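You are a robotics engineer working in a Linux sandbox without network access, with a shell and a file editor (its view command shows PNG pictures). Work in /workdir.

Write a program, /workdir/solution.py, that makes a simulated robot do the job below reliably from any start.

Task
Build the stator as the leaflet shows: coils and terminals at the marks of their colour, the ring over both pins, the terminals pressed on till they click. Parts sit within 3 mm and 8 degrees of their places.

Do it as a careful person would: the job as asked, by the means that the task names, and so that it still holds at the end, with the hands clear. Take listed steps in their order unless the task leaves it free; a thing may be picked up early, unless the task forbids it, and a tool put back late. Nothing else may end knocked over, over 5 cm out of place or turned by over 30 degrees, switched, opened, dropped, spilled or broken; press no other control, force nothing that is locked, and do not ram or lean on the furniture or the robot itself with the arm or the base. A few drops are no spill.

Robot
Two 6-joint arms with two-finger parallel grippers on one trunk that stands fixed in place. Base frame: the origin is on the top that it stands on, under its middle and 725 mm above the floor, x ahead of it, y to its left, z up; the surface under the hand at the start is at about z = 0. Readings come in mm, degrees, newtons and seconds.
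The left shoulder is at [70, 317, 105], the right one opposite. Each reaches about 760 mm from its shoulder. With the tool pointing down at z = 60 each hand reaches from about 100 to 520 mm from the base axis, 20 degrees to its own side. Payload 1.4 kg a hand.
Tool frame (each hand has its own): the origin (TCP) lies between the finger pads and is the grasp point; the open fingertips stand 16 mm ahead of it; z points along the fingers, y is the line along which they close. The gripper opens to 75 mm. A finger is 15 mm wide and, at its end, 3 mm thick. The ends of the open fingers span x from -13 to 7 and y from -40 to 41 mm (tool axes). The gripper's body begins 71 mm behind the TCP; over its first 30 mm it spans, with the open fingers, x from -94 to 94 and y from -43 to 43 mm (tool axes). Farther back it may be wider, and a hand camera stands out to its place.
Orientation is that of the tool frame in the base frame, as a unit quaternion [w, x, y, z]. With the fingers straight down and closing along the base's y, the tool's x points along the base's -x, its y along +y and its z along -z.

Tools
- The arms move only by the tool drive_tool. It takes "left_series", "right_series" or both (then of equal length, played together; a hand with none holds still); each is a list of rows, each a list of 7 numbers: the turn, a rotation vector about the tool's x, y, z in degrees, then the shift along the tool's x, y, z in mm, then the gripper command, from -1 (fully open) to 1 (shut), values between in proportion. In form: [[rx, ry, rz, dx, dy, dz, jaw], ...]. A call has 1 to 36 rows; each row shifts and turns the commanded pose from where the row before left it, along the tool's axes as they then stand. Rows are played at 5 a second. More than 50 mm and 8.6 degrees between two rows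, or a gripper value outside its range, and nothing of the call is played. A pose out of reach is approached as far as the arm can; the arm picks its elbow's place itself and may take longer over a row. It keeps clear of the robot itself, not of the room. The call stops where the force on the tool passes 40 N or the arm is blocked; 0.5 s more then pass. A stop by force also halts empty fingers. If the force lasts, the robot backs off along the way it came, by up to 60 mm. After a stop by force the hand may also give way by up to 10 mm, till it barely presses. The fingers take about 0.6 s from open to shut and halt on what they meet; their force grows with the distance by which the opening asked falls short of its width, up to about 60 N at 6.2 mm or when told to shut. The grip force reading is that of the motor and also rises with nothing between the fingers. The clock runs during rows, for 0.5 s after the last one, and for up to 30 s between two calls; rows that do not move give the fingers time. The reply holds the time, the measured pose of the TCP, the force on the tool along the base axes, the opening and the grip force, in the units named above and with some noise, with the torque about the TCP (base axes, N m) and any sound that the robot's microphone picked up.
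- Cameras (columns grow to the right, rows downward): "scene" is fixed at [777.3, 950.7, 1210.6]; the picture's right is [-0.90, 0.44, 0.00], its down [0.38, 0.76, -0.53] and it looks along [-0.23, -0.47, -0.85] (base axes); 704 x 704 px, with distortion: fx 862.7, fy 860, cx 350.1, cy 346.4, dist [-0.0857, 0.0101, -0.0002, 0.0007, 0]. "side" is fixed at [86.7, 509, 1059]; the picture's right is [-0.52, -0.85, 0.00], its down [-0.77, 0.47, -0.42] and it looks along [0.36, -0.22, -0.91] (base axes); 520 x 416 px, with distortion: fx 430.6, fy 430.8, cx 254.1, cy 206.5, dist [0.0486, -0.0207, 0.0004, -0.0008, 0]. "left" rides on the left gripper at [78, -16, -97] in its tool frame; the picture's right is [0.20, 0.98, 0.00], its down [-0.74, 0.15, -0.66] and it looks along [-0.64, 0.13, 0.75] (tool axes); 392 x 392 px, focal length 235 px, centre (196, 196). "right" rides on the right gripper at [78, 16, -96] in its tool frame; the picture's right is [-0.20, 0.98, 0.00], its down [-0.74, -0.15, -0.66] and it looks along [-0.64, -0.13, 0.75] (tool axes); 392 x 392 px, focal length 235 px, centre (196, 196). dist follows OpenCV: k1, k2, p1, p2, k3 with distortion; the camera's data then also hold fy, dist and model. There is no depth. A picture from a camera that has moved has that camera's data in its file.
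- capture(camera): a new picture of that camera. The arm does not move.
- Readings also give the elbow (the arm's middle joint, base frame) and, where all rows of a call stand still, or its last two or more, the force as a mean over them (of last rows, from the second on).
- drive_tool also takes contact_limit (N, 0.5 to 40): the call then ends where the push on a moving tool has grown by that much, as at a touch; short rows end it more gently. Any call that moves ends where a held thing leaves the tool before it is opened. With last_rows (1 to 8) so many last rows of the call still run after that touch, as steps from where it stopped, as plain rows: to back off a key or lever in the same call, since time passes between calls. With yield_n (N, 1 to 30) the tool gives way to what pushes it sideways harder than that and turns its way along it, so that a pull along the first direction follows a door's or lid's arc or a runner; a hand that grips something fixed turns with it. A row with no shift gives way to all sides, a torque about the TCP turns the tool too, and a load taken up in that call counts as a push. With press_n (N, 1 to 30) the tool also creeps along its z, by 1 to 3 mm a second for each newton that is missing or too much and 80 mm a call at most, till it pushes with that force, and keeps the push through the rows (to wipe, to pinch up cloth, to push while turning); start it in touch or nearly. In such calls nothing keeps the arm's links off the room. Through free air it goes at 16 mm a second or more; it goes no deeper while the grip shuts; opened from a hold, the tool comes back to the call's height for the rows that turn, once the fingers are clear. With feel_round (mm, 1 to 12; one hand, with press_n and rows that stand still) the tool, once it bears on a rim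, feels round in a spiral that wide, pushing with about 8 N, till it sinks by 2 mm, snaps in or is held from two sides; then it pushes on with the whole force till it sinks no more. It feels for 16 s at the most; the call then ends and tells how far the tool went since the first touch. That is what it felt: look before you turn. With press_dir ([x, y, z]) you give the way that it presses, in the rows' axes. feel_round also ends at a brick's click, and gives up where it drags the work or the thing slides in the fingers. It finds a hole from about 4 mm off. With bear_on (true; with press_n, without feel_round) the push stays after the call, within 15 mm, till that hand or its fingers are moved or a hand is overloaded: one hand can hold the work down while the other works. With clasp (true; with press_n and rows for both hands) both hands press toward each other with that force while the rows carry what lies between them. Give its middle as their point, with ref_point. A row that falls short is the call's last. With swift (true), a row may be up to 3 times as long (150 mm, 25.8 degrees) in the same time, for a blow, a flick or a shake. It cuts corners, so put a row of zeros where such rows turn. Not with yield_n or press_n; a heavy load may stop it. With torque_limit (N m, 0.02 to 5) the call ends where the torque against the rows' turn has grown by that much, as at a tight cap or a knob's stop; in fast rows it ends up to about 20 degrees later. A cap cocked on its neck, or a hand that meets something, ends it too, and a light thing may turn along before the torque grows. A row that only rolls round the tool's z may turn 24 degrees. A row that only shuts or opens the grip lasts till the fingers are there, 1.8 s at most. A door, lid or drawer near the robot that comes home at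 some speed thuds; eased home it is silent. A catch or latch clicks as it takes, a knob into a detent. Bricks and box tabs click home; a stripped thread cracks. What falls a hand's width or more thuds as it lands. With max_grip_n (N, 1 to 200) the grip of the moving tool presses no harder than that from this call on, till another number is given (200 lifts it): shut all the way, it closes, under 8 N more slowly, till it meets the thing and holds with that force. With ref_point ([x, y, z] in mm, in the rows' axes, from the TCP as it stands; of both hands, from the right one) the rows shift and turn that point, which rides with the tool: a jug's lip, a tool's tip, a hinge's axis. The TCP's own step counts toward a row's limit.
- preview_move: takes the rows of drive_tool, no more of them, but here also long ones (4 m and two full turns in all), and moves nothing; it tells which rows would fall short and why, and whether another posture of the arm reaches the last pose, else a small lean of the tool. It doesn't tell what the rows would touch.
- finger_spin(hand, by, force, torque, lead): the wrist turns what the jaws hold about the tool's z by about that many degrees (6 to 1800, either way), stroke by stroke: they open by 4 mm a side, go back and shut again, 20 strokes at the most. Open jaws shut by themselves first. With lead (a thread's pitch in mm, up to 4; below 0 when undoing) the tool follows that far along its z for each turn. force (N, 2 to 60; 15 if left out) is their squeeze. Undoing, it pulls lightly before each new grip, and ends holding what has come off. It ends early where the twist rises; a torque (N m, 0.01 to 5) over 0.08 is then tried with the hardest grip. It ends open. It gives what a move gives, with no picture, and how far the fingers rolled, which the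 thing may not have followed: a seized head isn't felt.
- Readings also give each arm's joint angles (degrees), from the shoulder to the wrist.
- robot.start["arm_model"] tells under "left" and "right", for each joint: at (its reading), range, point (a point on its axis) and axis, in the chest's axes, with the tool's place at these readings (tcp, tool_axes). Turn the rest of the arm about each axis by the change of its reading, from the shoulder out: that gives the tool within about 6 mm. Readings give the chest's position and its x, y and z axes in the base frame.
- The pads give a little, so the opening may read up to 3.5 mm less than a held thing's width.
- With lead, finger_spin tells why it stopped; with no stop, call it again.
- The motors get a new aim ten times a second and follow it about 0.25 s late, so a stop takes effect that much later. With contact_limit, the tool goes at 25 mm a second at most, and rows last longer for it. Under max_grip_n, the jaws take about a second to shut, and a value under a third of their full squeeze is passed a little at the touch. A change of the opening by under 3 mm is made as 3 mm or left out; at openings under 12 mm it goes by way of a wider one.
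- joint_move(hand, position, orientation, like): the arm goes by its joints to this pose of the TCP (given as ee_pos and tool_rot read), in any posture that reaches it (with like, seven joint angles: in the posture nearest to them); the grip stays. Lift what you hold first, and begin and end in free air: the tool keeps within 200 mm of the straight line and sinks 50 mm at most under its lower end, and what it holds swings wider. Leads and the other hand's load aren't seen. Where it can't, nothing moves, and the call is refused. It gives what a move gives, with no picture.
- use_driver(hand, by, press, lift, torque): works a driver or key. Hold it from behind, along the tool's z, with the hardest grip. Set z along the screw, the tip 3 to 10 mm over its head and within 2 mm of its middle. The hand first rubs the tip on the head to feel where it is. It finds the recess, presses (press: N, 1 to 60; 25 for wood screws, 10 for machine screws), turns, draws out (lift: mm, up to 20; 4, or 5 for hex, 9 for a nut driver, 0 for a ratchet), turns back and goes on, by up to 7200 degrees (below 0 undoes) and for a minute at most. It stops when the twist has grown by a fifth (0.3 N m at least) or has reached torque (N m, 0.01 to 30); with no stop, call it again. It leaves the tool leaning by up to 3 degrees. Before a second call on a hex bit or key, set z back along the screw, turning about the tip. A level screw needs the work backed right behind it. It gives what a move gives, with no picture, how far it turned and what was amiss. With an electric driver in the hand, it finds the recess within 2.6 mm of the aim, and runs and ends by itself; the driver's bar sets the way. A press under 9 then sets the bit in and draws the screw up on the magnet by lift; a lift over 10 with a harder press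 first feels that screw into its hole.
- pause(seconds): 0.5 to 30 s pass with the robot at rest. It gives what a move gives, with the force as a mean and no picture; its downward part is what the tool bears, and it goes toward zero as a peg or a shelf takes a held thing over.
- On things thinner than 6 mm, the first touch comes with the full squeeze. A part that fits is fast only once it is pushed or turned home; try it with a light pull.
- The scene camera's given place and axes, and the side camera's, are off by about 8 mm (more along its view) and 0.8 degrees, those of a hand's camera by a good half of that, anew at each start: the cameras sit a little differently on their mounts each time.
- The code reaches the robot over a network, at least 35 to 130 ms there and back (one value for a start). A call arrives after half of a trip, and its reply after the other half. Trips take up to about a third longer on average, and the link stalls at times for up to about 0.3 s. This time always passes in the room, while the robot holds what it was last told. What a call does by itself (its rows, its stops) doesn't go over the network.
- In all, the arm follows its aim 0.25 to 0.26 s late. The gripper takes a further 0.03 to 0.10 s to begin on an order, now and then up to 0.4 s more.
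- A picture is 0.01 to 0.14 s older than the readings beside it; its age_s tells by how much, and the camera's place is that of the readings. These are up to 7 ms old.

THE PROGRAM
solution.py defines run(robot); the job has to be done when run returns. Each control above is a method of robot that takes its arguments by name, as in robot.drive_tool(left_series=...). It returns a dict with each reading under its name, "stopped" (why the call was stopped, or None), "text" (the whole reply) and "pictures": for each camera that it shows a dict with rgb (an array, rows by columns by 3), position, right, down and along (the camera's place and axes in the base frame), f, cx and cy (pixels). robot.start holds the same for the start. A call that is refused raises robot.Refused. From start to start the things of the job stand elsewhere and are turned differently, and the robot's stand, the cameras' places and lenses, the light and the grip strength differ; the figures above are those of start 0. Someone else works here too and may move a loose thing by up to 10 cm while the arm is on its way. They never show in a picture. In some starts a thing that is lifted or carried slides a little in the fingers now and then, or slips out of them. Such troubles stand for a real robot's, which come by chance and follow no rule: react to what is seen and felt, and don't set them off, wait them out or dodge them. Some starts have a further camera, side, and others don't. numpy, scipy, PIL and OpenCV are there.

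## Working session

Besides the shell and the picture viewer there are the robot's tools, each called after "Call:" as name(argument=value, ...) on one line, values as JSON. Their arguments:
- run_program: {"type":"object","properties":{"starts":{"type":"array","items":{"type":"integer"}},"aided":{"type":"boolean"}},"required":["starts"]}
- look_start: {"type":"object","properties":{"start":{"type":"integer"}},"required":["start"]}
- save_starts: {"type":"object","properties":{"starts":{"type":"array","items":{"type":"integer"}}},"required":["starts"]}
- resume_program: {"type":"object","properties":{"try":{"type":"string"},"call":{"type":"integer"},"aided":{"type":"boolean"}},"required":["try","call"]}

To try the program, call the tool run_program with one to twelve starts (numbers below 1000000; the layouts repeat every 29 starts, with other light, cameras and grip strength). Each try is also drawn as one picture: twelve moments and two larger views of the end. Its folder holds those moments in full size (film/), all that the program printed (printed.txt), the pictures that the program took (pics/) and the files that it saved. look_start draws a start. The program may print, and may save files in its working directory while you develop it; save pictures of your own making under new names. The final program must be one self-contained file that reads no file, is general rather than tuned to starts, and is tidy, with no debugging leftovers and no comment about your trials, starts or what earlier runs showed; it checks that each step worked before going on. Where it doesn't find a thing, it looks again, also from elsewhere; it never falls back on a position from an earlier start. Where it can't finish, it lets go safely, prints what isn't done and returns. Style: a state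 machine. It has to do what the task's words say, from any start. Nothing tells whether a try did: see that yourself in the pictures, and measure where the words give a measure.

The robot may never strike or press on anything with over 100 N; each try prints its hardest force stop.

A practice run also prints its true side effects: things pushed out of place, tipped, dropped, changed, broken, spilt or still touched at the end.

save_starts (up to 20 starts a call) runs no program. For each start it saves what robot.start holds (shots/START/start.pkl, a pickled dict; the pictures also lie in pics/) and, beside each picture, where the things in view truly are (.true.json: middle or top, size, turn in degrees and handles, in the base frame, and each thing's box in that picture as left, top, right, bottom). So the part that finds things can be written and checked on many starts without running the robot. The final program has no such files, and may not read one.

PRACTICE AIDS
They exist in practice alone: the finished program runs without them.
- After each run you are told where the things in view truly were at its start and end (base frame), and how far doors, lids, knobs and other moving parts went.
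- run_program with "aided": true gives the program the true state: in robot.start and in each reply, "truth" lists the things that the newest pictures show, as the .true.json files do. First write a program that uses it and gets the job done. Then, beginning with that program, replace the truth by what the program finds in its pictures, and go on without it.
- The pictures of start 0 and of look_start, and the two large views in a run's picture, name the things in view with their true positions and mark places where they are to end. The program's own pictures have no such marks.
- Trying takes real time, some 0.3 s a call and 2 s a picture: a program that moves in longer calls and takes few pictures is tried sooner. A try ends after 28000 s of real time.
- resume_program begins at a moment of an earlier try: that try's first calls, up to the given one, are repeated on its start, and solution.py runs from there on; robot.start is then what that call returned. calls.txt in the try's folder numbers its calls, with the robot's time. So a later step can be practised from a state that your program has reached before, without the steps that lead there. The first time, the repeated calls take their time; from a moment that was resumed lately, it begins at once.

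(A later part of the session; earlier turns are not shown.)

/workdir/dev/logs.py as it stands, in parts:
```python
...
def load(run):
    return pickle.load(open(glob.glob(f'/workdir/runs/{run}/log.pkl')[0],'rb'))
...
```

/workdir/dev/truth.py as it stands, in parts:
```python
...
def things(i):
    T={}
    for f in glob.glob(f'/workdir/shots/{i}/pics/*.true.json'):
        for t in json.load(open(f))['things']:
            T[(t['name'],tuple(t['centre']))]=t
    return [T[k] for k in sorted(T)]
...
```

```bash
cd /workdir; cat src/i_planning.py; cat dev/p1.py dev/rec.py dev/S.py dev/build.py dev/logs.py dev/truth.py
```

```text
# ---------------------------------------------------------------------------------------------- planning


def skin(corners, spacing):
    """Points along the edges of a block."""
    return Shape([(corners, DARK)], spacing).edges[:, 0]


def tube(start, end, radius):
    start, end = np.array(start, float), np.array(end, float)
    across = np.linalg.svd([end - start])[2][1:]
    rim = np.array([polar(radius, angle)[:2] for angle in range(0, 360, 45)]) @ across
    return (np.linspace(start, end, int(norm(end - start) / 22) + 2)[:, None] + rim).reshape(-1, 3)


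@lru_cache(None)
def tip_points(width):
    return np.vstack([skin(corners, 3) for corners, _ in finger_shape(width).blocks[::3]])


@lru_cache(None)
def hand_points(width):
    """The hand without its fingertips, with the camera on its stalk on either side."""
    fins = [skin(corners, 10) for index, (corners, _) in enumerate(finger_shape(width).blocks) if index % 3]
    heels = [skin(box(-92, 8, side * width / 2, side * (width / 2 + 25), -70, -60), 14) for side in (-1, 1)]
    return np.vstack([*fins, *heels, skin(box(-96, 14, -46, 46, -101, -64), 14), tube([-44, 0, -100], [-44, 0, -190], 34),
                      tube([-10, 0, -135], [70, 0, -105], 14), tube([78, -30, -100], [78, 30, -100], 17)])


LINK_POINTS = {2: tube([0, 0, 0], [245, 0, 60], 40), 3: tube([0, 0, 20], [0, 0, -95], 40)}
OWN_BODY = ((0, [0, 0, -105], [10, 0, 0], 48), (1, [0, 0, 0], [0, 0, 264], 42), (2, [0, 0, 30], [170, 0, 55], 36))


def self_depth(arm, joints, points):
    """How deep points of the hand dip into the arm's own foot, upper arm and forearm."""
    links, hand, depths = link_poses(arm.base, joints), arm.hand_pose(joints), []
    for link, start, end, radius in OWN_BODY:
        poses, axis = shift(-np.array(start)) @ inverse(links[link]) @ hand, np.subtract(end, start)
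        local = points @ np.swapaxes(poses[..., :3, :3], -1, -2) + poses[..., None, :3, 3]
        along = np.clip(local @ axis / (axis @ axis), 0, 1)
        depths.append(radius - norm(local - along[..., None] * axis, axis=-1).min(-1))
    return np.max(depths, 0)


def arm_depth(arm, obstacles, joints, width, level):
    """How deep the arm without its fingertips dips into the obstacles, or into itself."""
    links, points = link_poses(arm.base, joints), hand_points(round(width))
    depths = [obstacles.depth(links[link], own, 3) + 10 for link, own in LINK_POINTS.items()]
    return np.max([*depths, obstacles.depth(arm.hand_pose(joints), points, level) + 3 * level, self_depth(arm, joints, points[::3]) + 4], 0)


def travel_depth(arm, obstacles, joints, width, load=None):
    """Like arm_depth for the whole arm and the points of its load, with the margins for travel."""
    points = tip_points(round(width))[::3] if load is None else np.vstack([tip_points(round(width))[::3], load])
    return np.max([arm_depth(arm, obstacles, joints, width, 3), obstacles.depth(arm.hand_pose(joints), points, 2) + 6,
                   self_depth(arm, joints, points) + 8], 0)


FOLDS = np.array([[-14, 106, 84], [4, 88, 84], [-15, 85, 70], [-10, 60, 80]])


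def plan_path(arm, obstacles, goal, width, load=None):
    """A path of joint angles to the goal that is at least as clear as its ends, or None."""
    start = arm.aim
    at_start, at_goal = np.maximum(travel_depth(arm, obstacles, np.array([start, goal]), width, load), 0) + 0.5

    @lru_cache(None)
    def clear(a, b):
        line = np.linspace(stops[a], stops[b], int(abs(stops[b] - stops[a]) @ [0.7, 0.7, 0.7, 0.5, 0.5, 0.2]) + 2)
        return (travel_depth(arm, obstacles, line, width, load) <= max(at_start * (a == 0), at_goal * (b == 1), 0.5)).all()

    def lifted(joints):
        straight = [arm.joints_for(raised(arm.hand_pose(joints), height)) for height in (25, 60)]
        return straight + [joints - [0, *lift, 0, 0] for lift in ([4, 2, 0], [10, 4, -4], [18, 8, -5])]

    stops = [start, goal, *lifted(start), *lifted(goal)]
    stops += [np.array([end[0], *fold, 0, roll]) for end in (start, goal) for fold in FOLDS for roll in (end[5], (start[5] + goal[5]) / 2)]
    stops = stops[:2] + [joints for joints in stops[2:] if slack(joints) > 1]
    queue, done = [(0, 0, [0])], set()
    while queue:
        _, length, path = heapq.heappop(queue)
        last = path[-1]
        if last not in done and (last == 0 or clear(path[-2], last)):
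            if last == 1:
                return [stops[index] for index in path[1:]]
            done.add(last)
            for index in set(range(len(stops))) - done:
                step, rest = (norm((stops[index] - stops[other]) * [1, 1, 1, 1, 1, 0.5]) for other in (last, 1))
                heapq.heappush(queue, (length + step + 3 + rest, length + step + 3, path + [index]))
    return None


@dataclass(eq=False)
class Grasp:
    """The hand's pose in a part's frame, the part's width there, and what speaks against it."""
    pose: np.ndarray
    width: float
    cost: float
    final: bool

    @property
    def opening(self):
        return round(self.width + 14)


def pinches(point, closing, towards, leans, depth, width, cost=0.0, final=()):
    """Grasps that shut along closing on a point, depth from the fingertips; they point at towards, leaned about closing."""
    grasps = []
    for lean, flip in itertools.product(leans, (1, -1)):
        pose = shift(point)
        along = apply(turn(lean * np.array(closing)), towards)
        pose[:3, :3] = np.transpose([np.cross(flip * np.array(closing), along), flip * np.array(closing), along])
        grasps.append(Grasp(pose @ shift([-0.6, 0, depth - 16]), width, cost, lean in final))
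    return grasps


@lru_cache(None)
def grasps_of(kind):
    if kind == "terminal":
        leans = (0, 15, 30, 45, 52, 60, 70, 80, 90, 105, 120, 135, 150)
        return pinches([0, 0, 0.5], Y, -Z, leans, 4.5, 15, final=leans[:-4])
    if kind == "ring":
        return [grasp for angle in range(-240, 91, 15) if not 30 < angle % 360 < 150
                for grasp in pinches(polar(51, angle, 6.5), polar(1, angle), -Z, (0, -15, 15, -28, 28, -40, 40), 4, 22,
                                     abs(angle + 75) / 40, (0, -15, 15) if abs(angle + 75) < 50 else ())]
    around = range(-180, 180, 15)
    return (pinches([-5.2, 0, 21.5], X, -Z, range(-60, 61, 10), 5, 18.6, final=(-10, 0, 10))
            + pinches([3.1, 0, 20.5], Y, -Z, range(-40, 41, 10), 5, 28.8, 1.5)
            + pinches([0, 0, 4], X, -Z, [lean for lean in around if 40 < abs(lean) < 140], 5, 35, 1)
            + pinches([9, 0, 4], Y, -Z, [lean for lean in around if 40 < abs(lean) < 140], 5, 32.6, 1)
            + pinches([-5.2, 0, -21.5], X, Z, range(-45, 46, 15), 4, 18.6, 1))


HOVER = 32


def grasp_costs(arm, obstacles, poses, grasps, spare=14):
    """What it costs to have each grasp on a part in each pose, with the fingers spare mm wider; infinite where it can't be."""
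    hands = poses[:, None] @ np.array([grasp.pose for grasp in grasps])
    leans = np.degrees(np.arccos(np.clip(-hands[..., 2, 2], -1, 1)))
    costs = (leans / 35) ** 2 + [grasp.cost for grasp in grasps]
    costs[(leans > 80) | (abs(hands[..., 2, 1]) > 0.35)] = np.inf
    some = np.isfinite(costs)
    joints, room = np.zeros((*costs.shape, 6)), np.zeros(costs.shape)
    joints[some] = arm.joints_for(hands[some])
    room[some] = np.minimum(slack(joints[some]), slack(arm.joints_for(raised(hands[some], HOVER))) + 1)
    costs += np.where(room > 3, ramp(room, 10, 3), np.inf)
    widths = np.array([round(grasp.width + spare) for grasp in grasps])
    for width in set(widths):
        some = np.isfinite(costs) & (widths == width)
        if some.any():
            tips = [obstacles.depth(hands[some], tip_points(width), level) for level in (0, 1, 2)]
            rest = [arm_depth(arm, obstacles, joints[some], width, level) for level in (1, 2)]
            costs[some] += np.where((tips[0] > 1) | (rest[0] > 0), np.inf, 2 * (tips[1] > 1) + 0.5 * (tips[2] > 1) + 3 * (rest[1] > 0))
    return costs


@dataclass
class Move:
    """Take a part with a grasp and bring it to a pose: the goal of that index, or a stop on the way if that is None."""
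    grasp: Grasp
    pose: np.ndarray
    goal: int
    cost: float


def free_spots(world, arm, obstacles, part, count=6):
    """Bare places within easy reach where a part can be set down, spread over the bench."""
    reach = norm(world.cells[..., :2] - arm.base[:2], axis=-1)
    swing = np.degrees(np.arctan2(*(world.cells[..., k] - arm.base[k] for k in (1, 0))))
    standing = cv2.resize(obstacles.maps[0], reach.shape[::-1], interpolation=cv2.INTER_AREA) > 1
    room = np.minimum(world.room(), GROUND_CELL * cv2.distanceTransform(np.uint8(~standing), cv2.DIST_L2, 5))
    room -= 80 if part.kind == "ring" else 26
    merit = np.minimum(room, 70) - abs(reach - 320) / 5 - norm(world.cells - world.housing[:3, 3], axis=-1) / 12
    merit[(room < 10) | (reach < 200) | (reach > 480) | (abs(swing) > 125)] = -np.inf
    spots = []
    while len(spots) < count and np.isfinite(merit.max()):
        spots.append(world.cells.reshape(-1, 3)[merit.argmax()])
        merit[norm(world.cells - spots[-1], axis=-1) < 70] = -np.inf
    return spots


def plan_move(world, arm, part, goals, detours=True):
    """The first move of the cheapest way, with two stops at most, to bring a part to one of the goal poses; or None."""
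    obstacles, grasps = Obstacles(world, part), grasps_of(part.kind)
    start = grasp_costs(arm, obstacles, part.pose[None], grasps)[0]
    ends = grasp_costs(arm, obstacles, goals, grasps, 5) + [0 if grasp.final else np.inf for grasp in grasps]
    ends[(goals[:, None] @ np.array([grasp.pose for grasp in grasps]) @ arm.eye)[..., 2, 2] > -0.45] = np.inf
    goal, grasp = np.unravel_index((start + ends).argmin(), ends.shape)
    best = Move(grasps[grasp], goals[goal], goal, start[grasp] + ends[goal, grasp])
    spots = free_spots(world, arm, obstacles, part) if detours and best.cost > 5 and np.isfinite(start.min()) else []
    if spots:
        ups = {"coil": [Z, *([] if part.pose[2, 2] > 0.9 else [part.pose[2, :3], X])], "terminal": [X], "ring": [Z]}[part.kind]
        stops = np.vstack([resting(part.shape, up, spot, range(0, 360, 20)) for spot in spots for up in ups])
        costs = grasp_costs(arm, obstacles, stops, grasps) + 2
        onward = (costs + ends.min(0)).min(1)
        onward = np.minimum(onward, (costs + (costs + onward[:, None]).min(0)).min(1))
        totals = start + costs + onward[:, None]
        stop, grasp = np.unravel_index(totals.argmin(), totals.shape)
        if totals.min() < best.cost:
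            best = Move(grasps[grasp], stops[stop], None, totals.min())
    return best if np.isfinite(best.cost) else None


def slot_pose(slot, lift=0.0):
    """A coil's pose in the housing's frame."""
    return turn(30 * slot * Z) @ shift([52.6, 0, FLOOR + 25.5 + lift])


def post_pose(colour, lift=0.0):
    """A terminal's pose in the ring's frame."""
    return shift(polar(51, POSTS[colour], RING_TOP - COIL_TOP + 14 + lift))


def idle_blocks(arm):
    links = link_poses(arm.base, arm.aim)
    parts = [apply(links[link], tube(start, end, radius)) for link, start, end, radius in OWN_BODY]
    return parts + [apply(links[link], points) for link, points in LINK_POINTS.items()] + [apply(arm.hand_pose(arm.aim), hand_points(40))]
from viz import *
from logs import sheet
import truth,pickle,time,sys
W=pickle.load(open('W.pkl','rb'))
def world(i):
    s=truth.start(i)
    class R: start=s
    w=World();sc,H,_,_=max(W[i],key=lambda a:a[0]);_,H2,_,L=max(W[i],key=lambda a:a[2])
    if (inverse(H)@L)[1,3]>0: H=H@turn(180*Z)
    w.housing=H;w.leaflet=shift(H[:3,3]-H2[:3,3])@L
    arms=sorted((Arm(R,h) for h in('left','right')),key=lambda a:norm(a.base-H[:3,3]))
    o=arms[1];o.aim=np.array([50*np.sign(o.base[1]),*FOLDS[0],0,0]);w.idle_arm=idle_blocks(o)
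    for t in truth.things(i):
        n=t['name'].split();k=n[-1]
        if k not in('coil','ring','terminal'): continue
        c=0 if k=='ring' else ['red','yellow','blue'].index(n[0]);p=Part(k,c,None);x=np.array(t['centre']);h=t['foot_top_z'][1]-t['foot_top_z'][0]
        if k=='ring': p.pose=shift([*x[:2],0])@turn(t['yaw']*Z)@shift([-7,0,0])@turn(180*Z)
        elif k=='terminal': p.pose=resting(p.shape,X if h<20 else Z,x,[t['yaw']+180])[0]
        else: p.pose=resting(p.shape,Z if h>45 else (-X if h>34 else [.26,.97,0]),x,[t['yaw']],max(0,t['foot_top_z'][0]))[0]
        w.parts.append(p)
    for c,(_,Hc,_,_) in zip(('scene','side'),W[i]):
        v=View(s['pictures'][c]);v.pose=shift(H[:3,3]-Hc[:3,3])@v.pose;v.focal=v.focal;v=v.among(w.bodies());w.map_ground(v)
    return w,arms[0]
if __name__=='__main__':
  for i in map(int,sys.argv[1:]) if sys.argv[1:] else range(29):
    w,a=world(i);t=time.time();out=[]
    for c in range(3):
        slots=[k for k in range(12) if slot_colour(k)==c]
        while slots and w.loose('coil',c):
            G=np.array([w.housing@slot_pose(k,4) for k in slots])
            M=[(plan_move(w,a,p,G,False),p) for p in w.loose('coil',c)];M=[m for m in M if m[0] and m[0].cost<5]
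            m,p=min(M,key=lambda m:m[0].cost) if M else (plan_move(w,a,w.loose('coil',c)[0],G),w.loose('coil',c)[0])
            n=0
            while m and m.goal is None and n<4: out.append('s%.0f'%m.cost);p.pose=m.pose;m=plan_move(w,a,p,G);n+=1
            if not m or m.goal is None: out.append('FAIL(%d,%d r%d)'%(*p.place[:2],norm(p.place[:2]-a.base[:2])));k=slots.pop()
            else: k=slots.pop(m.goal);out.append('%.0f'%m.cost)
            p.pose=w.housing@slot_pose(k);p.placed=True
    ring=w.housing@shift(COIL_TOP*Z)
    for p in w.loose('ring')+sorted(w.loose('terminal'),key=lambda p:p.colour!=1):
        G=ring[None] if p.kind=='ring' else ring@post_pose(p.colour,3)@spin(2,np.arange(0,360,15.))
        m=plan_move(w,a,p,G);n=0;out.append('|')
        while m and m.goal is None and n<4: out.append('s%.0f'%m.cost);p.pose=m.pose;m=plan_move(w,a,p,G);n+=1
        out.append('FAIL(r%d)'%norm(p.place[:2]-a.base[:2]) if not m or m.goal is None else '%.0f'%m.cost);p.pose=G[0];p.placed=True
    print(i,' '.join(out),'%.0fs'%(time.time()-t),flush=True)
import pickle,time,traceback,sys
class Rec:
    """records every call"""
    def __init__(s,robot): s._r=robot;s.start=robot.start;s.Refused=robot.Refused;s.log=[('start',{},robot.start)]
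    def __getattr__(s,n):
        f=getattr(s._r,n)
        def g(**kw):
            r=f(**kw);s.log.append((n,kw,r));return r
        return g
    def save(s): pickle.dump(s.log,open('rec.pkl','wb'))
def extra(r): return [l for l in r['text'].split('\n') if not l.startswith(('time_s','left_','right_','chest')) and 'joints allow' not in l]
import glob as _g
for _f in sorted(_g.glob('/workdir/src/*.py')): exec(compile(open(_f).read(),_f,'exec'))
np.set_printoptions(suppress=True,precision=2,linewidth=200)
import glob,sys
def text(): return '\n\n'.join(open(f).read().rstrip()+'\n' for f in sorted(glob.glob('/workdir/src/*.py')))
if __name__=='__main__': open('/workdir/solution.py','w').write(text())
import pickle,glob,numpy as np,cv2
def load(run):
    return pickle.load(open(glob.glob(f'/workdir/runs/{run}/log.pkl')[0],'rb'))
def pics(run,tag=None):
    out=[]
    for t,r,last in load(run):
        if 'taken' in r and (tag is None or t==tag):
            c=list(r['pictures'])[0];p=dict(r['pictures'][c]);p['state']=last;p['cam']=c;p['tag']=t;p['truth']=r.get('truth');out.append(p)
    return out
def sheet(ims,cols,out,s=1,labels=None):
    o=[]
    for i,im in enumerate(ims):
        im=cv2.resize(np.ascontiguousarray(im[...,::-1]),None,fx=s,fy=s,interpolation=cv2.INTER_CUBIC if s>1 else cv2.INTER_AREA)
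        cv2.putText(im,str(i if labels is None else labels[i]),(3,im.shape[0]-5),0,0.5,(0,255,255),1);o.append(im)
    H=max(i.shape[0] for i in o);W=max(i.shape[1] for i in o)
    o=[cv2.copyMakeBorder(i,0,H-i.shape[0],0,W-i.shape[1],0) for i in o]
    while len(o)%cols: o.append(o[0]*0)
    cv2.imwrite(out,np.vstack([np.hstack(o[i:i+cols]) for i in range(0,len(o),cols)]))
def crop(p,X,r=60):
    from h3 import project
    x,y=np.clip(project(p,np.array(X,float)),0,391).astype(int)
    return cv2.copyMakeBorder(p['rgb'],r,r,r,r,0)[y:y+2*r,x:x+2*r]
import json,glob,pickle,numpy as np
def things(i):
    T={}
    for f in glob.glob(f'/workdir/shots/{i}/pics/*.true.json'):
        for t in json.load(open(f))['things']:
            T[(t['name'],tuple(t['centre']))]=t
    return [T[k] for k in sorted(T)]
def start(i): return pickle.load(open(f'/workdir/shots/{i}/start.pkl','rb'))
```

```bash
cd /workdir; cat dev/viz.py dev/explib.py dev/h3.py dev/f1.py; cat solution.py; ls runs/006_start0 runs/011_start3; ls shots/0
```

```text
from S import *
def overlay(view,items,s=4,r=None,centre=None):
    im=cv2.resize(np.clip((view.rgb/255)**0.8*255,0,255).astype(np.uint8),None,fx=s,fy=s,interpolation=cv2.INTER_CUBIC)
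    for shape,pose in items:
        _,px,*_=visible_edges(view,shape,pose)
        for u in px: cv2.circle(im,tuple(((u+.5)*s*4-2).astype(int)),3,(0,255,255),-1,cv2.LINE_AA,2)
    if r:
        c=view.project(items[0][1][:3,3] if centre is None else centre);x,y=(np.clip(c,0,391)*s).astype(int);R=int(r*s)
        im=cv2.copyMakeBorder(im,R,R,R,R,0)[y:y+2*R,x:x+2*R]
    return im
def fitdims(make,d0,shots,free,sigma,rounds=(3,2,2,1.5,1.5),wprior=0.3,verbose=True):
    """shots: list of dict(views=[(view,arg)],pose,prior); make(dims,arg)->blocks"""
    d=dict(d0)
    for reach in rounds:
        H=np.diag(np.full(len(free),wprior**2));g=H@np.array([d0[k]-d[k] for k in free]);tot=[]
        cache={}
        def get(arg):
            if arg not in cache:
                sh=Shape(make(d,arg));dv=[]
                for k in free:
                    e=dict(d);e[k]+=0.01;dv.append([(np.array(b[0],float)-a[0])/0.01 for a,b in zip(sh.blocks,make(e,arg))])
                # per-edge-sample derivative
                P=[];D=[]
                for bi,((c,_),hull) in enumerate(zip(sh.blocks,sh.hulls)):
                    for face,nb in enumerate(hull.neighbors):
                        for opp,other in enumerate(nb):
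                            n=hull.equations[[face,other],:3]
                            if other>face and n[0]@n[1]<0.9999:
                                i,j=np.delete(hull.simplices[face],opp);cnt=max(1,round(norm(c[j]-c[i])/sh.spacing))
                                for k in range(cnt):
                                    t=(k+.5)/cnt;P.append(c[i]+(c[j]-c[i])*t);D.append([v[bi][i]*(1-t)+v[bi][j]*t for v in dv])
                from scipy.spatial import cKDTree
                cache[arg]=(sh,cKDTree(P),np.array(D))
            return cache[arg]
        for s in shots:
            s['pose'],share,L=fit_pose([(v,get(a)[0]) for v,a in s['views']],s['pose'],s.get('sigma',sigma),(reach,),s['prior']);s['share']=share
            if share<0.25: continue
            n=6+len(free);M=np.zeros((n,n));b=np.zeros(n);M[:6,:6]=np.diag(1/np.array(s.get('sigma',sigma),float)**2);b[:6]=M[:6,:6]@difference(s['prior'],s['pose']);pose=s['pose']
            for view,a in s['views']:
                sh,tree,D=get(a);pts,nm,pl,w,_=measure_edges(view,sh,pose,reach)
                if not len(pts): continue
                W=apply(pose,pts);l=apply(inverse(view.pose),W);e=pl-(view.project(W)*nm).sum(1);sc=nm*view.focal/l[:,2:]
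                gr=np.c_[sc,-(sc*l[:,:2]).sum(1)/l[:,2]]@view.pose[:3,:3].T
                J=np.c_[gr,np.radians(np.cross(W-pose[:3,3],gr)),np.einsum('nfk,nk->nf',D[tree.query(pts)[1]],gr@pose[:3,:3])]
                t=w/(1+(e/(reach*.5))**2)**2/0.5;M+=J.T@(J*t[:,None]);b+=J.T@(t*e)
            K=M[6:,:6]@np.linalg.inv(M[:6,:6]);H+=M[6:,6:]-K@M[:6,6:];g+=b[6:]-K@b[:6];tot.append(share)
        x=np.linalg.solve(H,g)*1.3
        for k,v in zip(free,x): d[k]+=v
    sd=np.sqrt(np.diag(np.linalg.inv(H)))
    if verbose: print(len(tot),'/',len(shots),'share %.2f'%np.mean(tot),' '.join('%s=%.2f(%.2f)'%(k,d[k],s) for k,s in zip(free,sd)))
    return d
import numpy as np, pickle, time, os
from scipy.spatial.transform import Rotation as Rot
def qR(q): return Rot.from_quat([q[1],q[2],q[3],q[0]]).as_matrix()
def down(yaw,pitch=0.,roll=0.):
    return Rot.from_euler('z',yaw,degrees=True).as_matrix()@np.diag([-1.,1,-1])@Rot.from_euler('yx',[pitch,roll],degrees=True).as_matrix()
class A:
    def __init__(s,robot,hand):
        s.r=robot;s.h=hand;s.last=robot.start;s.log=[('start',robot.start)];s.jaw=-1.
        s.p,s.R=s.pose()
    def pose(s): return np.array(s.last[s.h+'_ee_pos']),qR(s.last[s.h+'_tool_rot'])
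    def go(s,p,R,jaw=None,mm=35,deg=8,tag='',hold=0,**kw):
        if jaw is not None: s.jaw=jaw
        p=np.array(p,float);p0,R0=s.p,s.R
        rv=Rot.from_matrix(R0.T@R).as_rotvec(degrees=True)
        n=int(max(1,np.ceil(np.linalg.norm(p-p0)/mm),np.ceil(np.linalg.norm(rv)/deg)))
        rows=[];Rk=R0
        for i in range(n):
            rows.append([*(rv/n),*(Rk.T@(p-p0)/n),s.jaw]);Rk=Rk@Rot.from_rotvec(rv/n,degrees=True).as_matrix()
        rows+=[[0,0,0,0,0,0,s.jaw]]*hold
        t=time.time()
        s.last=s.r.drive_tool(**{s.h+'_series':[[float(x) for x in r] for r in rows]},**kw)
        s.p,s.R=p,R
        pm,Rm=s.pose()
        print(tag,'n',n,'cmd',p.round(1),'err',(pm-p).round(1),Rot.from_matrix(Rm@R.T).as_rotvec(degrees=True).round(1),'F',s.last[s.h+'_ft_force'],'w',s.last[s.h+'_width'],s.last['stopped'],list(s.last['pictures']),'t',s.last['time_s'],'real %.1f'%(time.time()-t))
        s.log.append((tag,s.last));return s.last
    def cap(s,cam=None,tag=''):
        t=time.time()
        r=s.r.capture(camera=cam or s.h);s.log.append((tag,r));print('cap',tag,'real %.1f'%(time.time()-t),r.get('time_s'),list(r));return r
    def save(s,name='log.pkl'): pickle.dump(s.log,open(name,'wb'))
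import sys;sys.path.insert(0,'/workdir/dev')
from cam import *
def project(p,X):
    Y=(X-np.array(p['position']))@Rc(p);z=np.maximum(Y[...,2],1);x=Y[...,0]/z;y=Y[...,1]/z
    if 'dist' in p:
        k1,k2,p1,p2,k3=p['dist'];r=np.minimum(x*x+y*y,2);g=1+r*(k1+r*(k2+r*k3));x,y=x*g+2*p1*x*y+p2*(r+2*x*x),y*g+p1*(r+2*y*y)+2*p2*x*y
    return np.stack([x*p['f']+p['cx']-.5,y*p.get('fy',p['f'])+p['cy']-.5],-1)
def find(p,z=58,S=2.):
    xs=np.arange(-100,800,S);ys=np.arange(-700,700,S)
    X=np.stack([*np.meshgrid(xs,ys),np.full((len(ys),len(xs)),z)],-1)
    U=project(p,X).astype(np.float32)
    im=cv2.remap(p['rgb'],U[...,0],U[...,1],cv2.INTER_LINEAR).astype(np.float32)
    r,g,b=np.moveaxis(im,-1,0);v=im.max(-1)+20
    F=np.stack([(r-np.maximum(g,b))/v,(np.minimum(r,g)-b)/v,(b-np.maximum(r,g))/v*1.3],-1)
    white=np.clip((im.min(-1)/v-0.55)/0.15,0,1)*np.clip((im.min(-1)/np.percentile(p['rgb'].max(-1),70)-0.7)/.2,0,1)
    F=np.clip((F-cv2.medianBlur(((F+1)*127).astype(np.uint8),15)/127+1)/0.2,0,1).astype(np.float32)
    F=cv2.GaussianBlur(F,(0,0),1.2);white=cv2.GaussianBlur(white,(0,0),1.)
    m=45;H,W=white.shape
    def sh(A,a,R): dx,dy=int(round(R*np.cos(np.radians(a))/S)),int(round(R*np.sin(np.radians(a))/S));return A[m+dy:H-m+dy,m+dx:W-m+dx]
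    out=[]
    for a in range(0,30,3):
        w=[sh(white,a+30*k+15,72) for k in range(12)]
        w=[(w[k]+w[k-1])/2 for k in range(12)]
        G=[[sh(F[...,c],a+30*k,75)*w[k] for c in range(3)] for k in range(12)]
        for sgn in (1,-1):
          for s in range(6):
            sc=sum(G[(s+sgn*k)%12][k//2%3] for k in range(12))
            i=np.unravel_index(sc.argmax(),sc.shape);out.append((sc[i],xs[i[1]+m],ys[i[0]+m],(a+30*s)%180,sgn))
    out.sort(reverse=True);b=out[0]
    second=max([o[0] for o in out if np.hypot(o[1]-b[1],o[2]-b[2])>40],default=0)
    return b,second
if __name__=='__main__':
    from truth import *
    np.set_printoptions(suppress=True,precision=1)
    for i in range(29):
        s=start(i);print(i,*[(np.array(b),round(float(x),1)) for b,x in (find(s['pictures'][c]) for c in ('scene','side'))])
from viz import *
from logs import pics,sheet
import truth,pickle,kin0
def tool(r,h):
    T=shift(r[h+'_ee_pos']);T[:3,:3]=kin0.qR(r[h+'_tool_rot']);return T
def finger(d,w):
    lv=[(d['z0'],d['f0'],d['b0'],d['i0'],d['o0']),(d['z1'],d['f1'],d['b1'],d['i1'],d['o1']),(d['z2'],d['f2'],d['b2'],d['i2'],d['o2']),(d['z3'],d['f3'],d['b3'],d['i3'],d['o3'])]
    B=[]
    for s in (1,-1):
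        L=[[[x,s*(w/2+y),z] for x in (f,b) for y in (i,o)] for z,f,b,i,o in lv]
        B+=[(a+b,DARK) for a,b in zip(L,L[1:])]
    return B
D0=dict(z0=16,f0=5,b0=-5,i0=0,o0=2.5,z1=-3,f1=5.5,b1=-21,i1=.6,o1=7,z2=-25,f2=6,b2=-40,i2=1.3,o2=16,z3=-45,f3=7,b3=-65,i3=2,o3=25)
BODY=Shape([(box(-90,12,-70,70,-120,-48),DARK)])
class ToolView(View):
    def free_range(self,px): return np.where(px[:,1]>255,0,np.inf)
def shots():
    S=[]
    for run in ('005_start11','005_start0','006_start0','006_start7','007_start3'):
        P=pics(run,'fingers');h=P[0]['cam'];P+=pics(run,'house')[3::4]
        C=inverse(tool(P[0]['state'],h))@stated_pose(P[0])
        S.append(dict(views=[(ToolView(p,C),round(p['state'][h+'_width'],1)) for p in P],pose=np.eye(4),prior=np.eye(4),name=run))
    for i in list(range(29))+[29,30,34,46]:
        s=truth.start(i)
        for h in ('left','right'):
            p=s['pictures'][h];S.append(dict(views=[(ToolView(p,inverse(tool(s,h))@stated_pose(p)),round(s[h+'_width'],1))],pose=np.eye(4),prior=np.eye(4),name=f'{i}{h[0]}'))
    return S
def coarse(views,make):
    best=None
    data=[]
    for v,w in views:
        pts,px,nm,mat,_=visible_edges(v,make(w),np.eye(4));k=(mat==NOTHING).any(1);nm=nm*np.where(mat[:,:1]==DARK,1,-1)
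        g=cv2.GaussianBlur(np.log(v.rgb.max(-1)+20),(0,0),2.);G=np.dstack([cv2.Sobel(g,-1,1,0),cv2.Sobel(g,-1,0,1)])/8
        data.append((v,pts[k][::2],nm[k][::2],G))
    o=grid(np.arange(-14,14.1,1.5),np.arange(-14,14.1,1.5),np.arange(-14,14.1,2)).reshape(-1,3)@views[0][0].pose[:3,:3].T
    sc=sum(np.clip((sample(G,v.project(pts+o[:,None]))*nm).sum(-1),-.03,.08).mean(1) for v,pts,nm,G in data)
    return shift(o[sc.argmax()])
if __name__=='__main__':
    S=shots();mk=lru_cache(None)(lambda w:Shape(finger(D0,w)))
    for s in S:
        s['pose']=coarse(s['views'],mk)
    sig=[5,5,5,.5,.5,.5]
    free=[k for k in D0 if k not in('z0','i0','z2','z3')]
    d=fitdims(finger,D0,S,free,sig,(6,6,4,4,3,3,2,2,1.5,1.5,1.5))
    P=np.array([difference(s['pose'],np.eye(4)) for s in S]);print(P[:5],np.mean(P,0),np.std(P,0),np.array([s['share'] for s in S]))
    pickle.dump((d,[(s['name'],s['pose']) for s in S]),open('f1.pkl','wb'))
    sheet([overlay(v,[(Shape(finger(d,w)),S[k]['pose'])],2)[250:620] for k,j in ((0,0),(0,2),(4,3),(4,5),(1,2),(1,5)) for v,w in [S[k]['views'][j]]],2,'../v/a.png')
import sys;sys.path.insert(0,'/workdir/dev')
from S import *
import pickle
def run(robot):
  try:
    a=Arm(robot,'right');out=[]
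    q0=solve_joints(a.base,shift([300,-300,130])@FLIP);a.drive([q0]*5)
    def step(dqs,tag,hold=0):
        a.drive([q0+dq for dq in dqs+dqs[-1:]*hold]);out.append((tag,dqs[-1]*np.ones(6),a.joints-q0,a.read('ft_force')))
    for x in list(np.arange(.1,1.05,.1))+list(np.arange(.9,-.45,-.1)): step([x],'stair')
    for t in (1,8):
        a.reply=robot.pause(seconds=t);out.append(('pause',-.4*np.ones(6),a.joints-q0,a.read('ft_force')))
    for amp,n,per in ((1,12,1),(.7,16,1),(.6,24,2),(1.2,30,1)):
        for s in (1,-1):
            step([3*s],'away');step([amp*(1-k/n)*(-1)**(k//per) for k in range(n+1)],'dither%s,%s,%s'%(amp,n,per))
    for n in (1,3,8):
        for s in (1,-1):
            step([3*s],'away',2);step([3*s*(1-k/n) for k in range(1,n+1)],'ramp%d'%n);step([0],'hold',2)
  finally: pickle.dump(out,open('fine.pkl','wb'))
runs/006_start0:
calls.txt
film
film.png
log.pkl
pics
printed.txt
solution.py

runs/011_start3:
calls.txt
film
film.png
fine.pkl
pics
printed.txt
solution.py
pics
start.pkl
```

View /workdir/start0/pics/000_scene.png

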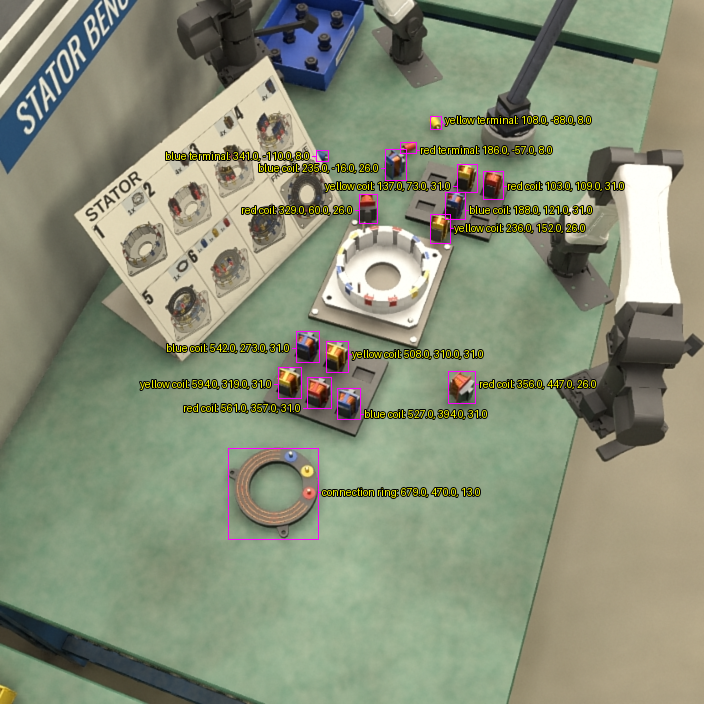

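```bash
cd /workdir/dev; python3 p1.py
```

```text
0 0 0 3 s8 2 0 0 4 s7 0 0 0 2 s5 0 | s12 0 | s8 4 | s15 4 | 4 3s
1 0 0 3 s9 3 0 0 s18 s12 2 s11 1 0 1 s6 1 s6 1 | FAIL(r685) | s8 4 | 4 | 4 3s
2 0 2 s5 0 s7 3 0 0 1 s9 0 0 1 1 1 | FAIL(r663) | 5 | 4 | s8 4 3s
3 0 1 s4 0 s6 2 0 0 0 1 0 0 0 s5 0 | FAIL(r597) | FAIL(r501) | s8 4 | 4 3s
4 0 1 s4 0 s7 2 0 0 0 s5 0 0 0 0 s4 0 | 0 | 4 | 5 | 7 3s
5 0 0 s8 1 s7 2 0 0 1 4 0 0 s4 0 s6 0 | 2 | 4 | FAIL(r743) | s9 4 3s
6 0 0 1 s7 0 0 0 3 4 0 0 1 s5 0 | 2 | 4 | s8 4 | FAIL(r631) 2s
7 0 0 1 2 0 0 1 s14 1 0 0 0 s4 0 | 1 | FAIL(r437) | FAIL(r466) | FAIL(r235) 3s
8 0 0 3 3 0 0 1 s6 0 0 1 1 s5 1 | FAIL(r664) | 4 | 4 | 4 2s
9 0 0 2 s7 2 0 0 1 4 0 1 s5 0 s5 0 | 3 | 4 | 4 | 4 3s
10 0 0 1 s6 2 0 0 1 2 0 0 0 1 | 0 | 4 | s8 4 | 4 2s
11 0 0 1 s7 2 0 0 0 s5 0 0 0 0 0 | 1 | s8 4 | 4 | s8 4 2s
12 0 0 4 s7 2 0 0 0 s5 0 0 0 1 s6 0 | 0 | s9 4 | FAIL(r589) | FAIL(r570) 3s
13 0 0 3 7 0 0 0 4 0 0 s16 s10 0 s9 0 | 1 | s9 4 | FAIL(r550) | 4 3s
14 0 0 2 s7 2 0 0 1 s6 0 0 0 1 s5 0 | FAIL(r720) | 2 | s8 4 | 6 3s
15 0 0 1 1 0 0 1 1 1 1 1 1 | 0 | FAIL(r281) | FAIL(r433) | FAIL(r355) 2s
16 0 0 1 3 0 0 0 s5 0 0 0 0 s7 0 | 0 | FAIL(r606) | FAIL(r627) | FAIL(r562) 2s
17 0 0 1 s6 2 0 0 0 s16 s10 0 0 0 1 1 | 0 | FAIL(r353) | s8 4 | 4 3s
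18 0 0 1 2 0 0 0 s5 0 0 0 0 1 | 0 | 4 | 4 | 4 2s
19 0 0 1 2 0 0 0 1 0 0 0 s4 0 | 0 | s8 4 | s8 4 | 4 2s
20 0 0 2 3 0 0 1 2 0 0 1 3 | s9 0 | 4 | s8 4 | 4 3s
21 0 0 2 3 0 0 FAIL(139,249 r94) s6 0 0 0 0 s5 1 | FAIL(r668) | 4 | s8 4 | 1 2s
22 0 0 2 s7 2 0 0 1 s6 0 0 1 1 s5 0 | s10 0 | s8 4 | s8 4 | s8 4 4s
23 0 0 s5 0 s7 2 0 0 0 s5 0 0 1 s5 0 s5 0 | 2 | 4 | FAIL(r660) | s9 4 4s
24 0 1 1 s7 2 0 0 0 2 0 0 1 s5 0 | 1 | s8 4 | s9 4 | 4 3s
25 0 0 1 s18 s12 2 0 0 0 1 0 0 0 s5 0 | 1 | 4 | 4 | 4 3s
26 0 0 2 s7 3 0 1 1 s6 0 0 1 1 s9 1 | s5 0 | FAIL(r301) | s8 4 | s8 4 3s
27 0 0 1 3 0 0 0 s4 0 0 0 s13 0 s5 0 | 1 | 4 | s8 4 | 4 3s
28 0 0 s6 1 s7 2 0 0 1 s9 0 0 1 s5 0 s9 0 | 2 | 4 | FAIL(r666) | 4 3s
```

```bash
cd /workdir/dev; python3 -c "
import pickle,numpy as np
np.set_printoptions(suppress=True,precision=2,linewidth=200)
for t,c,m,f in pickle.load(open('../runs/011_start3/fine.pkl','rb')): print(t.ljust(16),'%5.2f'%c[0],m,f)
"; python3 - <<'E'
import sys;sys.path.insert(0,'/workdir/dev')
import truth,numpy as np
for i in range(29):
    o=[]
    for t in truth.things(i):
        if 'terminal' in t['name'] or 'ring' in t['name']:
            c=np.array(t['centre'][:2]);a,b=np.linalg.norm(c-[60,300]),np.linalg.norm(c-[60,-300])
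            o.append('%s(%d,%d) L%d R%d'%(t['name'][0],*c,a,b))
    print(i,' | '.join(o))
E
```

```text
stair             0.10 [ 0.41  0.06  0.03  0.14  0.23 -0.29] [ 0.1 -0.3 -0.3]
stair             0.20 [ 0.48  0.12  0.03  0.2   0.12 -0.36] [-1.1 -0.9  0. ]
stair             0.30 [0.41 0.11 0.17 0.18 0.34 0.16] [ 2.1 -0.2  0.8]
stair             0.40 [0.39 0.2  0.12 0.25 0.34 0.18] [0.2 0.  1. ]
stair             0.50 [0.44 0.2  0.59 0.24 0.46 0.59] [ 2.2 -0.3  1.5]
stair             0.60 [0.65 0.26 0.57 0.43 0.46 0.39] [ 0.8 -0.2  0.6]
stair             0.70 [0.59 0.47 0.58 0.44 0.57 0.79] [ 0.5 -0.9  0.2]
stair             0.80 [0.58 0.83 0.73 0.85 0.57 0.81] [-1.7 -0.5 -1.2]
stair             0.90 [0.69 0.81 0.91 0.8  0.8  0.93] [-2.4 -0.3 -1.7]
stair             1.00 [0.83 0.78 1.22 0.86 0.91 1.03] [-1.5 -0.3 -0.9]
stair             0.90 [0.83 0.83 1.2  0.84 0.8  0.9 ] [ 0.  -0.9 -0.2]
stair             0.80 [0.71 0.81 1.13 0.82 0.79 1.03] [-0.6  0.2 -0.7]
stair             0.70 [0.51 0.89 0.85 0.89 0.79 0.88] [-2.5 -0.5 -2. ]
stair             0.60 [0.61 0.85 0.66 0.89 0.68 0.77] [-0.7  0.8 -1.5]
stair             0.50 [0.65 0.84 0.47 0.87 0.46 0.51] [-0.7 -0.6  0.4]
stair             0.40 [0.62 0.53 0.52 0.56 0.46 0.53] [ 0.2 -0.2 -0.6]
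stair             0.30 [0.55 0.58 0.28 0.51 0.35 0.25] [-1.7  1.3 -0.9]
stair             0.20 [0.48 0.58 0.28 0.51 0.35 0.1 ] [0.1 0.3 0. ]
stair             0.10 [0.25 0.42 0.13 0.36 0.34 0.21] [-1.1  0.  -0.6]
stair             0.00 [0.2  0.36 0.13 0.31 0.34 0.15] [-0.3 -0.3  0.6]
stair            -0.10 [ 0.14  0.09  0.19  0.18  0.34 -0.02] [-0.6  0.9 -1.4]
stair            -0.20 [-0.04  0.07 -0.25  0.19 -0.23 -0.42] [-0.5  0.9 -1.8]
stair            -0.30 [-0.05  0.1  -0.48  0.16 -0.34 -0.29] [-0.8 -0.2  0.6]
stair            -0.40 [-0.11 -0.18 -0.38 -0.24 -0.35 -0.46] [0.3 0.  0.1]
pause            -0.40 [-0.11 -0.18 -0.4  -0.22 -0.35 -0.46] [ 0.   0.6 -0.3]
pause            -0.40 [-0.13 -0.14 -0.47 -0.2  -0.35 -0.44] [ 0.3  0.6 -1.1]
away              3.00 [2.76 2.76 2.84 3.01 2.76 2.74] [3.2 0.3 1.1]
dither1,12,1      0.00 [-0.05 -0.1  -0.03  0.01 -0.11  0.05] [ 0.9 -0.4 -0.3]
away             -3.00 [-2.73 -2.77 -2.81 -2.91 -2.65 -2.82] [ 3.5 -0.7  1.5]
dither1,12,1      0.00 [-0.17  0.1   0.    0.01  0.11  0.17] [0.1 0.2 0. ]
away              3.00 [2.96 2.73 2.69 3.06 2.66 2.75] [-0.5 -0.5  0.5]
dither0.7,16,1    0.00 [-0.03  0.17 -0.25  0.08  0.11  0.14] [ 0.  -0.2  0.3]
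away             -3.00 [-3.2  -2.5  -3.1  -2.69 -2.69 -2.24] [ 0.7  0.7 -0.4]
dither0.7,16,1    0.00 [-0.04 -0.08 -0.12  0.08 -0.11  0.15] [-0.6  1.  -0.4]
away              3.00 [3.   2.78 2.43 3.27 2.66 2.71] [ 0.6 -0.7  1.2]
dither0.6,24,2    0.00 [ 0.09  0.17 -0.27  0.33 -0.11 -0.09] [-0.8 -0.4  0.1]
away             -3.00 [-3.16 -2.16 -3.79 -2.1  -2.82 -2.39] [1.2 0.2 0.3]
dither0.6,24,2    0.00 [ 0.19  0.25 -0.29  0.27 -0.23 -0.19] [ 1.  -0.6  0.1]
away              3.00 [2.79 3.02 2.28 3.31 2.85 3.06] [ 1.  -0.5  1.6]
dither1.2,30,1    0.00 [ 0.06  0.27 -0.32  0.27  0.    0.06] [-0.4 -0.3 -0.7]
away             -3.00 [-3.09 -2.58 -3.18 -2.4  -2.51 -2.82] [ 0.4 -0.2 -0.5]
dither1.2,30,1    0.00 [ 0.17  0.38 -0.32  0.16 -0.11 -0.17] [ 0.5  0.5 -0.7]
away              3.00 [2.97 3.04 2.58 3.2  2.91 2.43] [ 0.1 -1.1  0. ]
ramp1             0.00 [ 0.29  0.66 -0.1   0.35  0.12 -0.18] [-1.4  0.6 -1.8]
hold              0.00 [ 0.25  0.58 -0.08  0.3   0.23 -0.13] [-0.8 -0.5 -0.7]
away             -3.00 [-3.15 -2.51 -3.   -2.77 -2.6  -2.52] [0.5 0.3 0.3]
ramp1            -0.00 [-0.33  0.   -0.74  0.28  0.   -0.01] [ 1.6 -0.5  1.1]
hold              0.00 [-0.31  0.   -0.72  0.26 -0.11 -0.04] [ 0.7 -0.6 -0.3]
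away              3.00 [2.86 2.94 2.41 3.25 2.99 2.77] [ 0.8 -0.4  0. ]
ramp3             0.00 [ 0.23  0.47 -0.03  0.36  0.12  0.12] [ 2.9 -0.6  0.4]
hold              0.00 [ 0.22  0.47 -0.03  0.36  0.23  0.12] [ 0.8  0.6 -0.5]
away             -3.00 [-2.97 -2.55 -3.22 -2.72 -2.52 -2.93] [-0.7  0.2 -1.7]
ramp3            -0.00 [-0.08  0.04 -0.79  0.4  -0.23 -0.38] [-1.7  0.   0. ]
hold              0.00 [-0.07 -0.07 -0.6   0.33 -0.34 -0.39] [ 0.4 -0.1  0.7]
away              3.00 [2.97 3.03 2.52 2.93 2.56 2.51] [ 0.1 -0.8  0.7]
ramp8             0.00 [0.34 0.4  0.15 0.25 0.   0.01] [ 1.   1.2 -0.1]
hold              0.00 [0.34 0.4  0.11 0.29 0.   0.01] [ 0.4  0.1 -0.7]
away             -3.00 [-2.62 -2.49 -2.99 -2.66 -2.78 -2.93] [-0.4 -0.1  0.1]
ramp8            -0.00 [ 0.05  0.15 -0.35 -0.14 -0.35 -0.39] [-0.6 -0.7  0.3]
hold              0.00 [ 0.03  0.15 -0.35 -0.14 -0.34 -0.37] [-0.1 -0.6  0.6]
0 b(341,-110) L497 R339 | c(679,470) L641 R987 | r(186,-57) L378 R273 | y(108,-88) L390 R217
1 b(283,-161) L512 R262 | c(725,479) L688 R1024 | r(27,127) L176 R428 | y(147,-48) L358 R266
2 b(240,-178) L510 R217 | c(703,471) L665 R1003 | r(105,107) L198 R409 | y(130,-134) L439 R180
3 b(403,-659) L1018 R496 | c(363,209) L316 R592 | r(63,-544) L844 R244 | y(339,-717) L1054 R501
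4 b(370,-619) L969 R444 | c(293,140) L282 R497 | r(142,-654) L957 R363 | y(360,-562) L912 R398
5 b(800,-377) L1002 R743 | c(93,113) L189 R414 | r(521,-579) L992 R538 | y(616,-532) L1000 R602
6 b(420,532) L428 R906 | c(174,-118) L433 R214 | r(684,394) L631 R933 | y(628,471) L593 R957
7 b(342,-672) L1012 R466 | c(197,166) L191 R485 | r(11,-530) L831 R235 | y(151,-728) L1032 R437
8 b(240,-26) L372 R327 | c(672,568) L668 R1062 | r(-33,116) L206 R426 | y(67,-102) L402 R198
9 b(633,-391) L897 R580 | c(48,122) L178 R422 | r(359,-471) L826 R344 | y(424,-455) L838 R395
10 b(402,-604) L966 R457 | c(217,83) L267 R413 | r(229,-658) L972 R395 | y(183,-747) L1054 R463
11 b(289,-635) L962 R405 | c(247,152) L238 R489 | r(108,-562) L863 R266 | y(172,-586) L893 R307
12 b(630,-451) L942 R589 | c(195,75) L262 R398 | r(501,-662) L1058 R570 | y(541,-580) L1002 R556
13 b(578,-487) L942 R550 | c(105,125) L180 R427 | r(427,-578) L951 R460 | y(616,-463) L944 R579
14 b(276,-49) L410 R331 | c(742,509) L713 R1058 | r(-50,193) L153 R505 | y(57,86) L214 R386
15 b(374,-599) L952 R433 | c(181,171) L176 R486 | r(169,-638) L944 R355 | y(174,-557) L864 R281
16 b(687,-302) L869 R627 | c(119,93) L215 R397 | r(539,-594) L1014 R562 | y(647,-451) L953 R606
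17 b(443,-613) L990 R494 | c(234,99) L265 R435 | r(313,-714) L1045 R485 | y(147,-643) L947 R353
18 b(264,-648) L969 R403 | c(194,111) L231 R432 | r(105,-659) L960 R361 | y(217,-706) L1018 R435
19 b(281,-619) L945 R388 | c(345,119) L337 R506 | r(190,-690) L998 R411 | y(248,-720) L1037 R460
20 b(345,-684) L1024 R478 | c(385,218) L335 R611 | r(178,-612) L919 R333 | y(304,-643) L974 R420
21 b(285,-58) L422 R330 | c(712,462) L671 R1002 | r(2,101) L207 R405 | y(151,-22) L334 R292
22 b(166,-115) L428 R213 | c(621,572) L623 R1036 | r(56,117) L183 R417 | y(90,-36) L337 R265
23 b(703,-452) L989 R660 | c(158,65) L254 R377 | r(537,-571) L993 R548 | y(614,-408) L898 R564
24 b(346,-737) L1075 R522 | c(418,113) L403 R546 | r(145,-492) L796 R209 | y(232,-647) L962 R387
25 b(237,-640) L956 R383 | c(333,181) L297 R553 | r(286,-646) L972 R413 | y(155,-702) L1006 R413
26 b(200,-134) L456 R217 | c(586,575) L593 R1020 | r(107,184) L125 R486 | y(80,-1) L301 R299
27 b(364,-616) L965 R438 | c(321,128) L312 R501 | r(274,-616) L940 R381 | y(255,-715) L1033 R458
28 b(723,-367) L940 R666 | c(100,126) L178 R427 | r(435,-549) L928 R450 | y(391,-495) L861 R384
```

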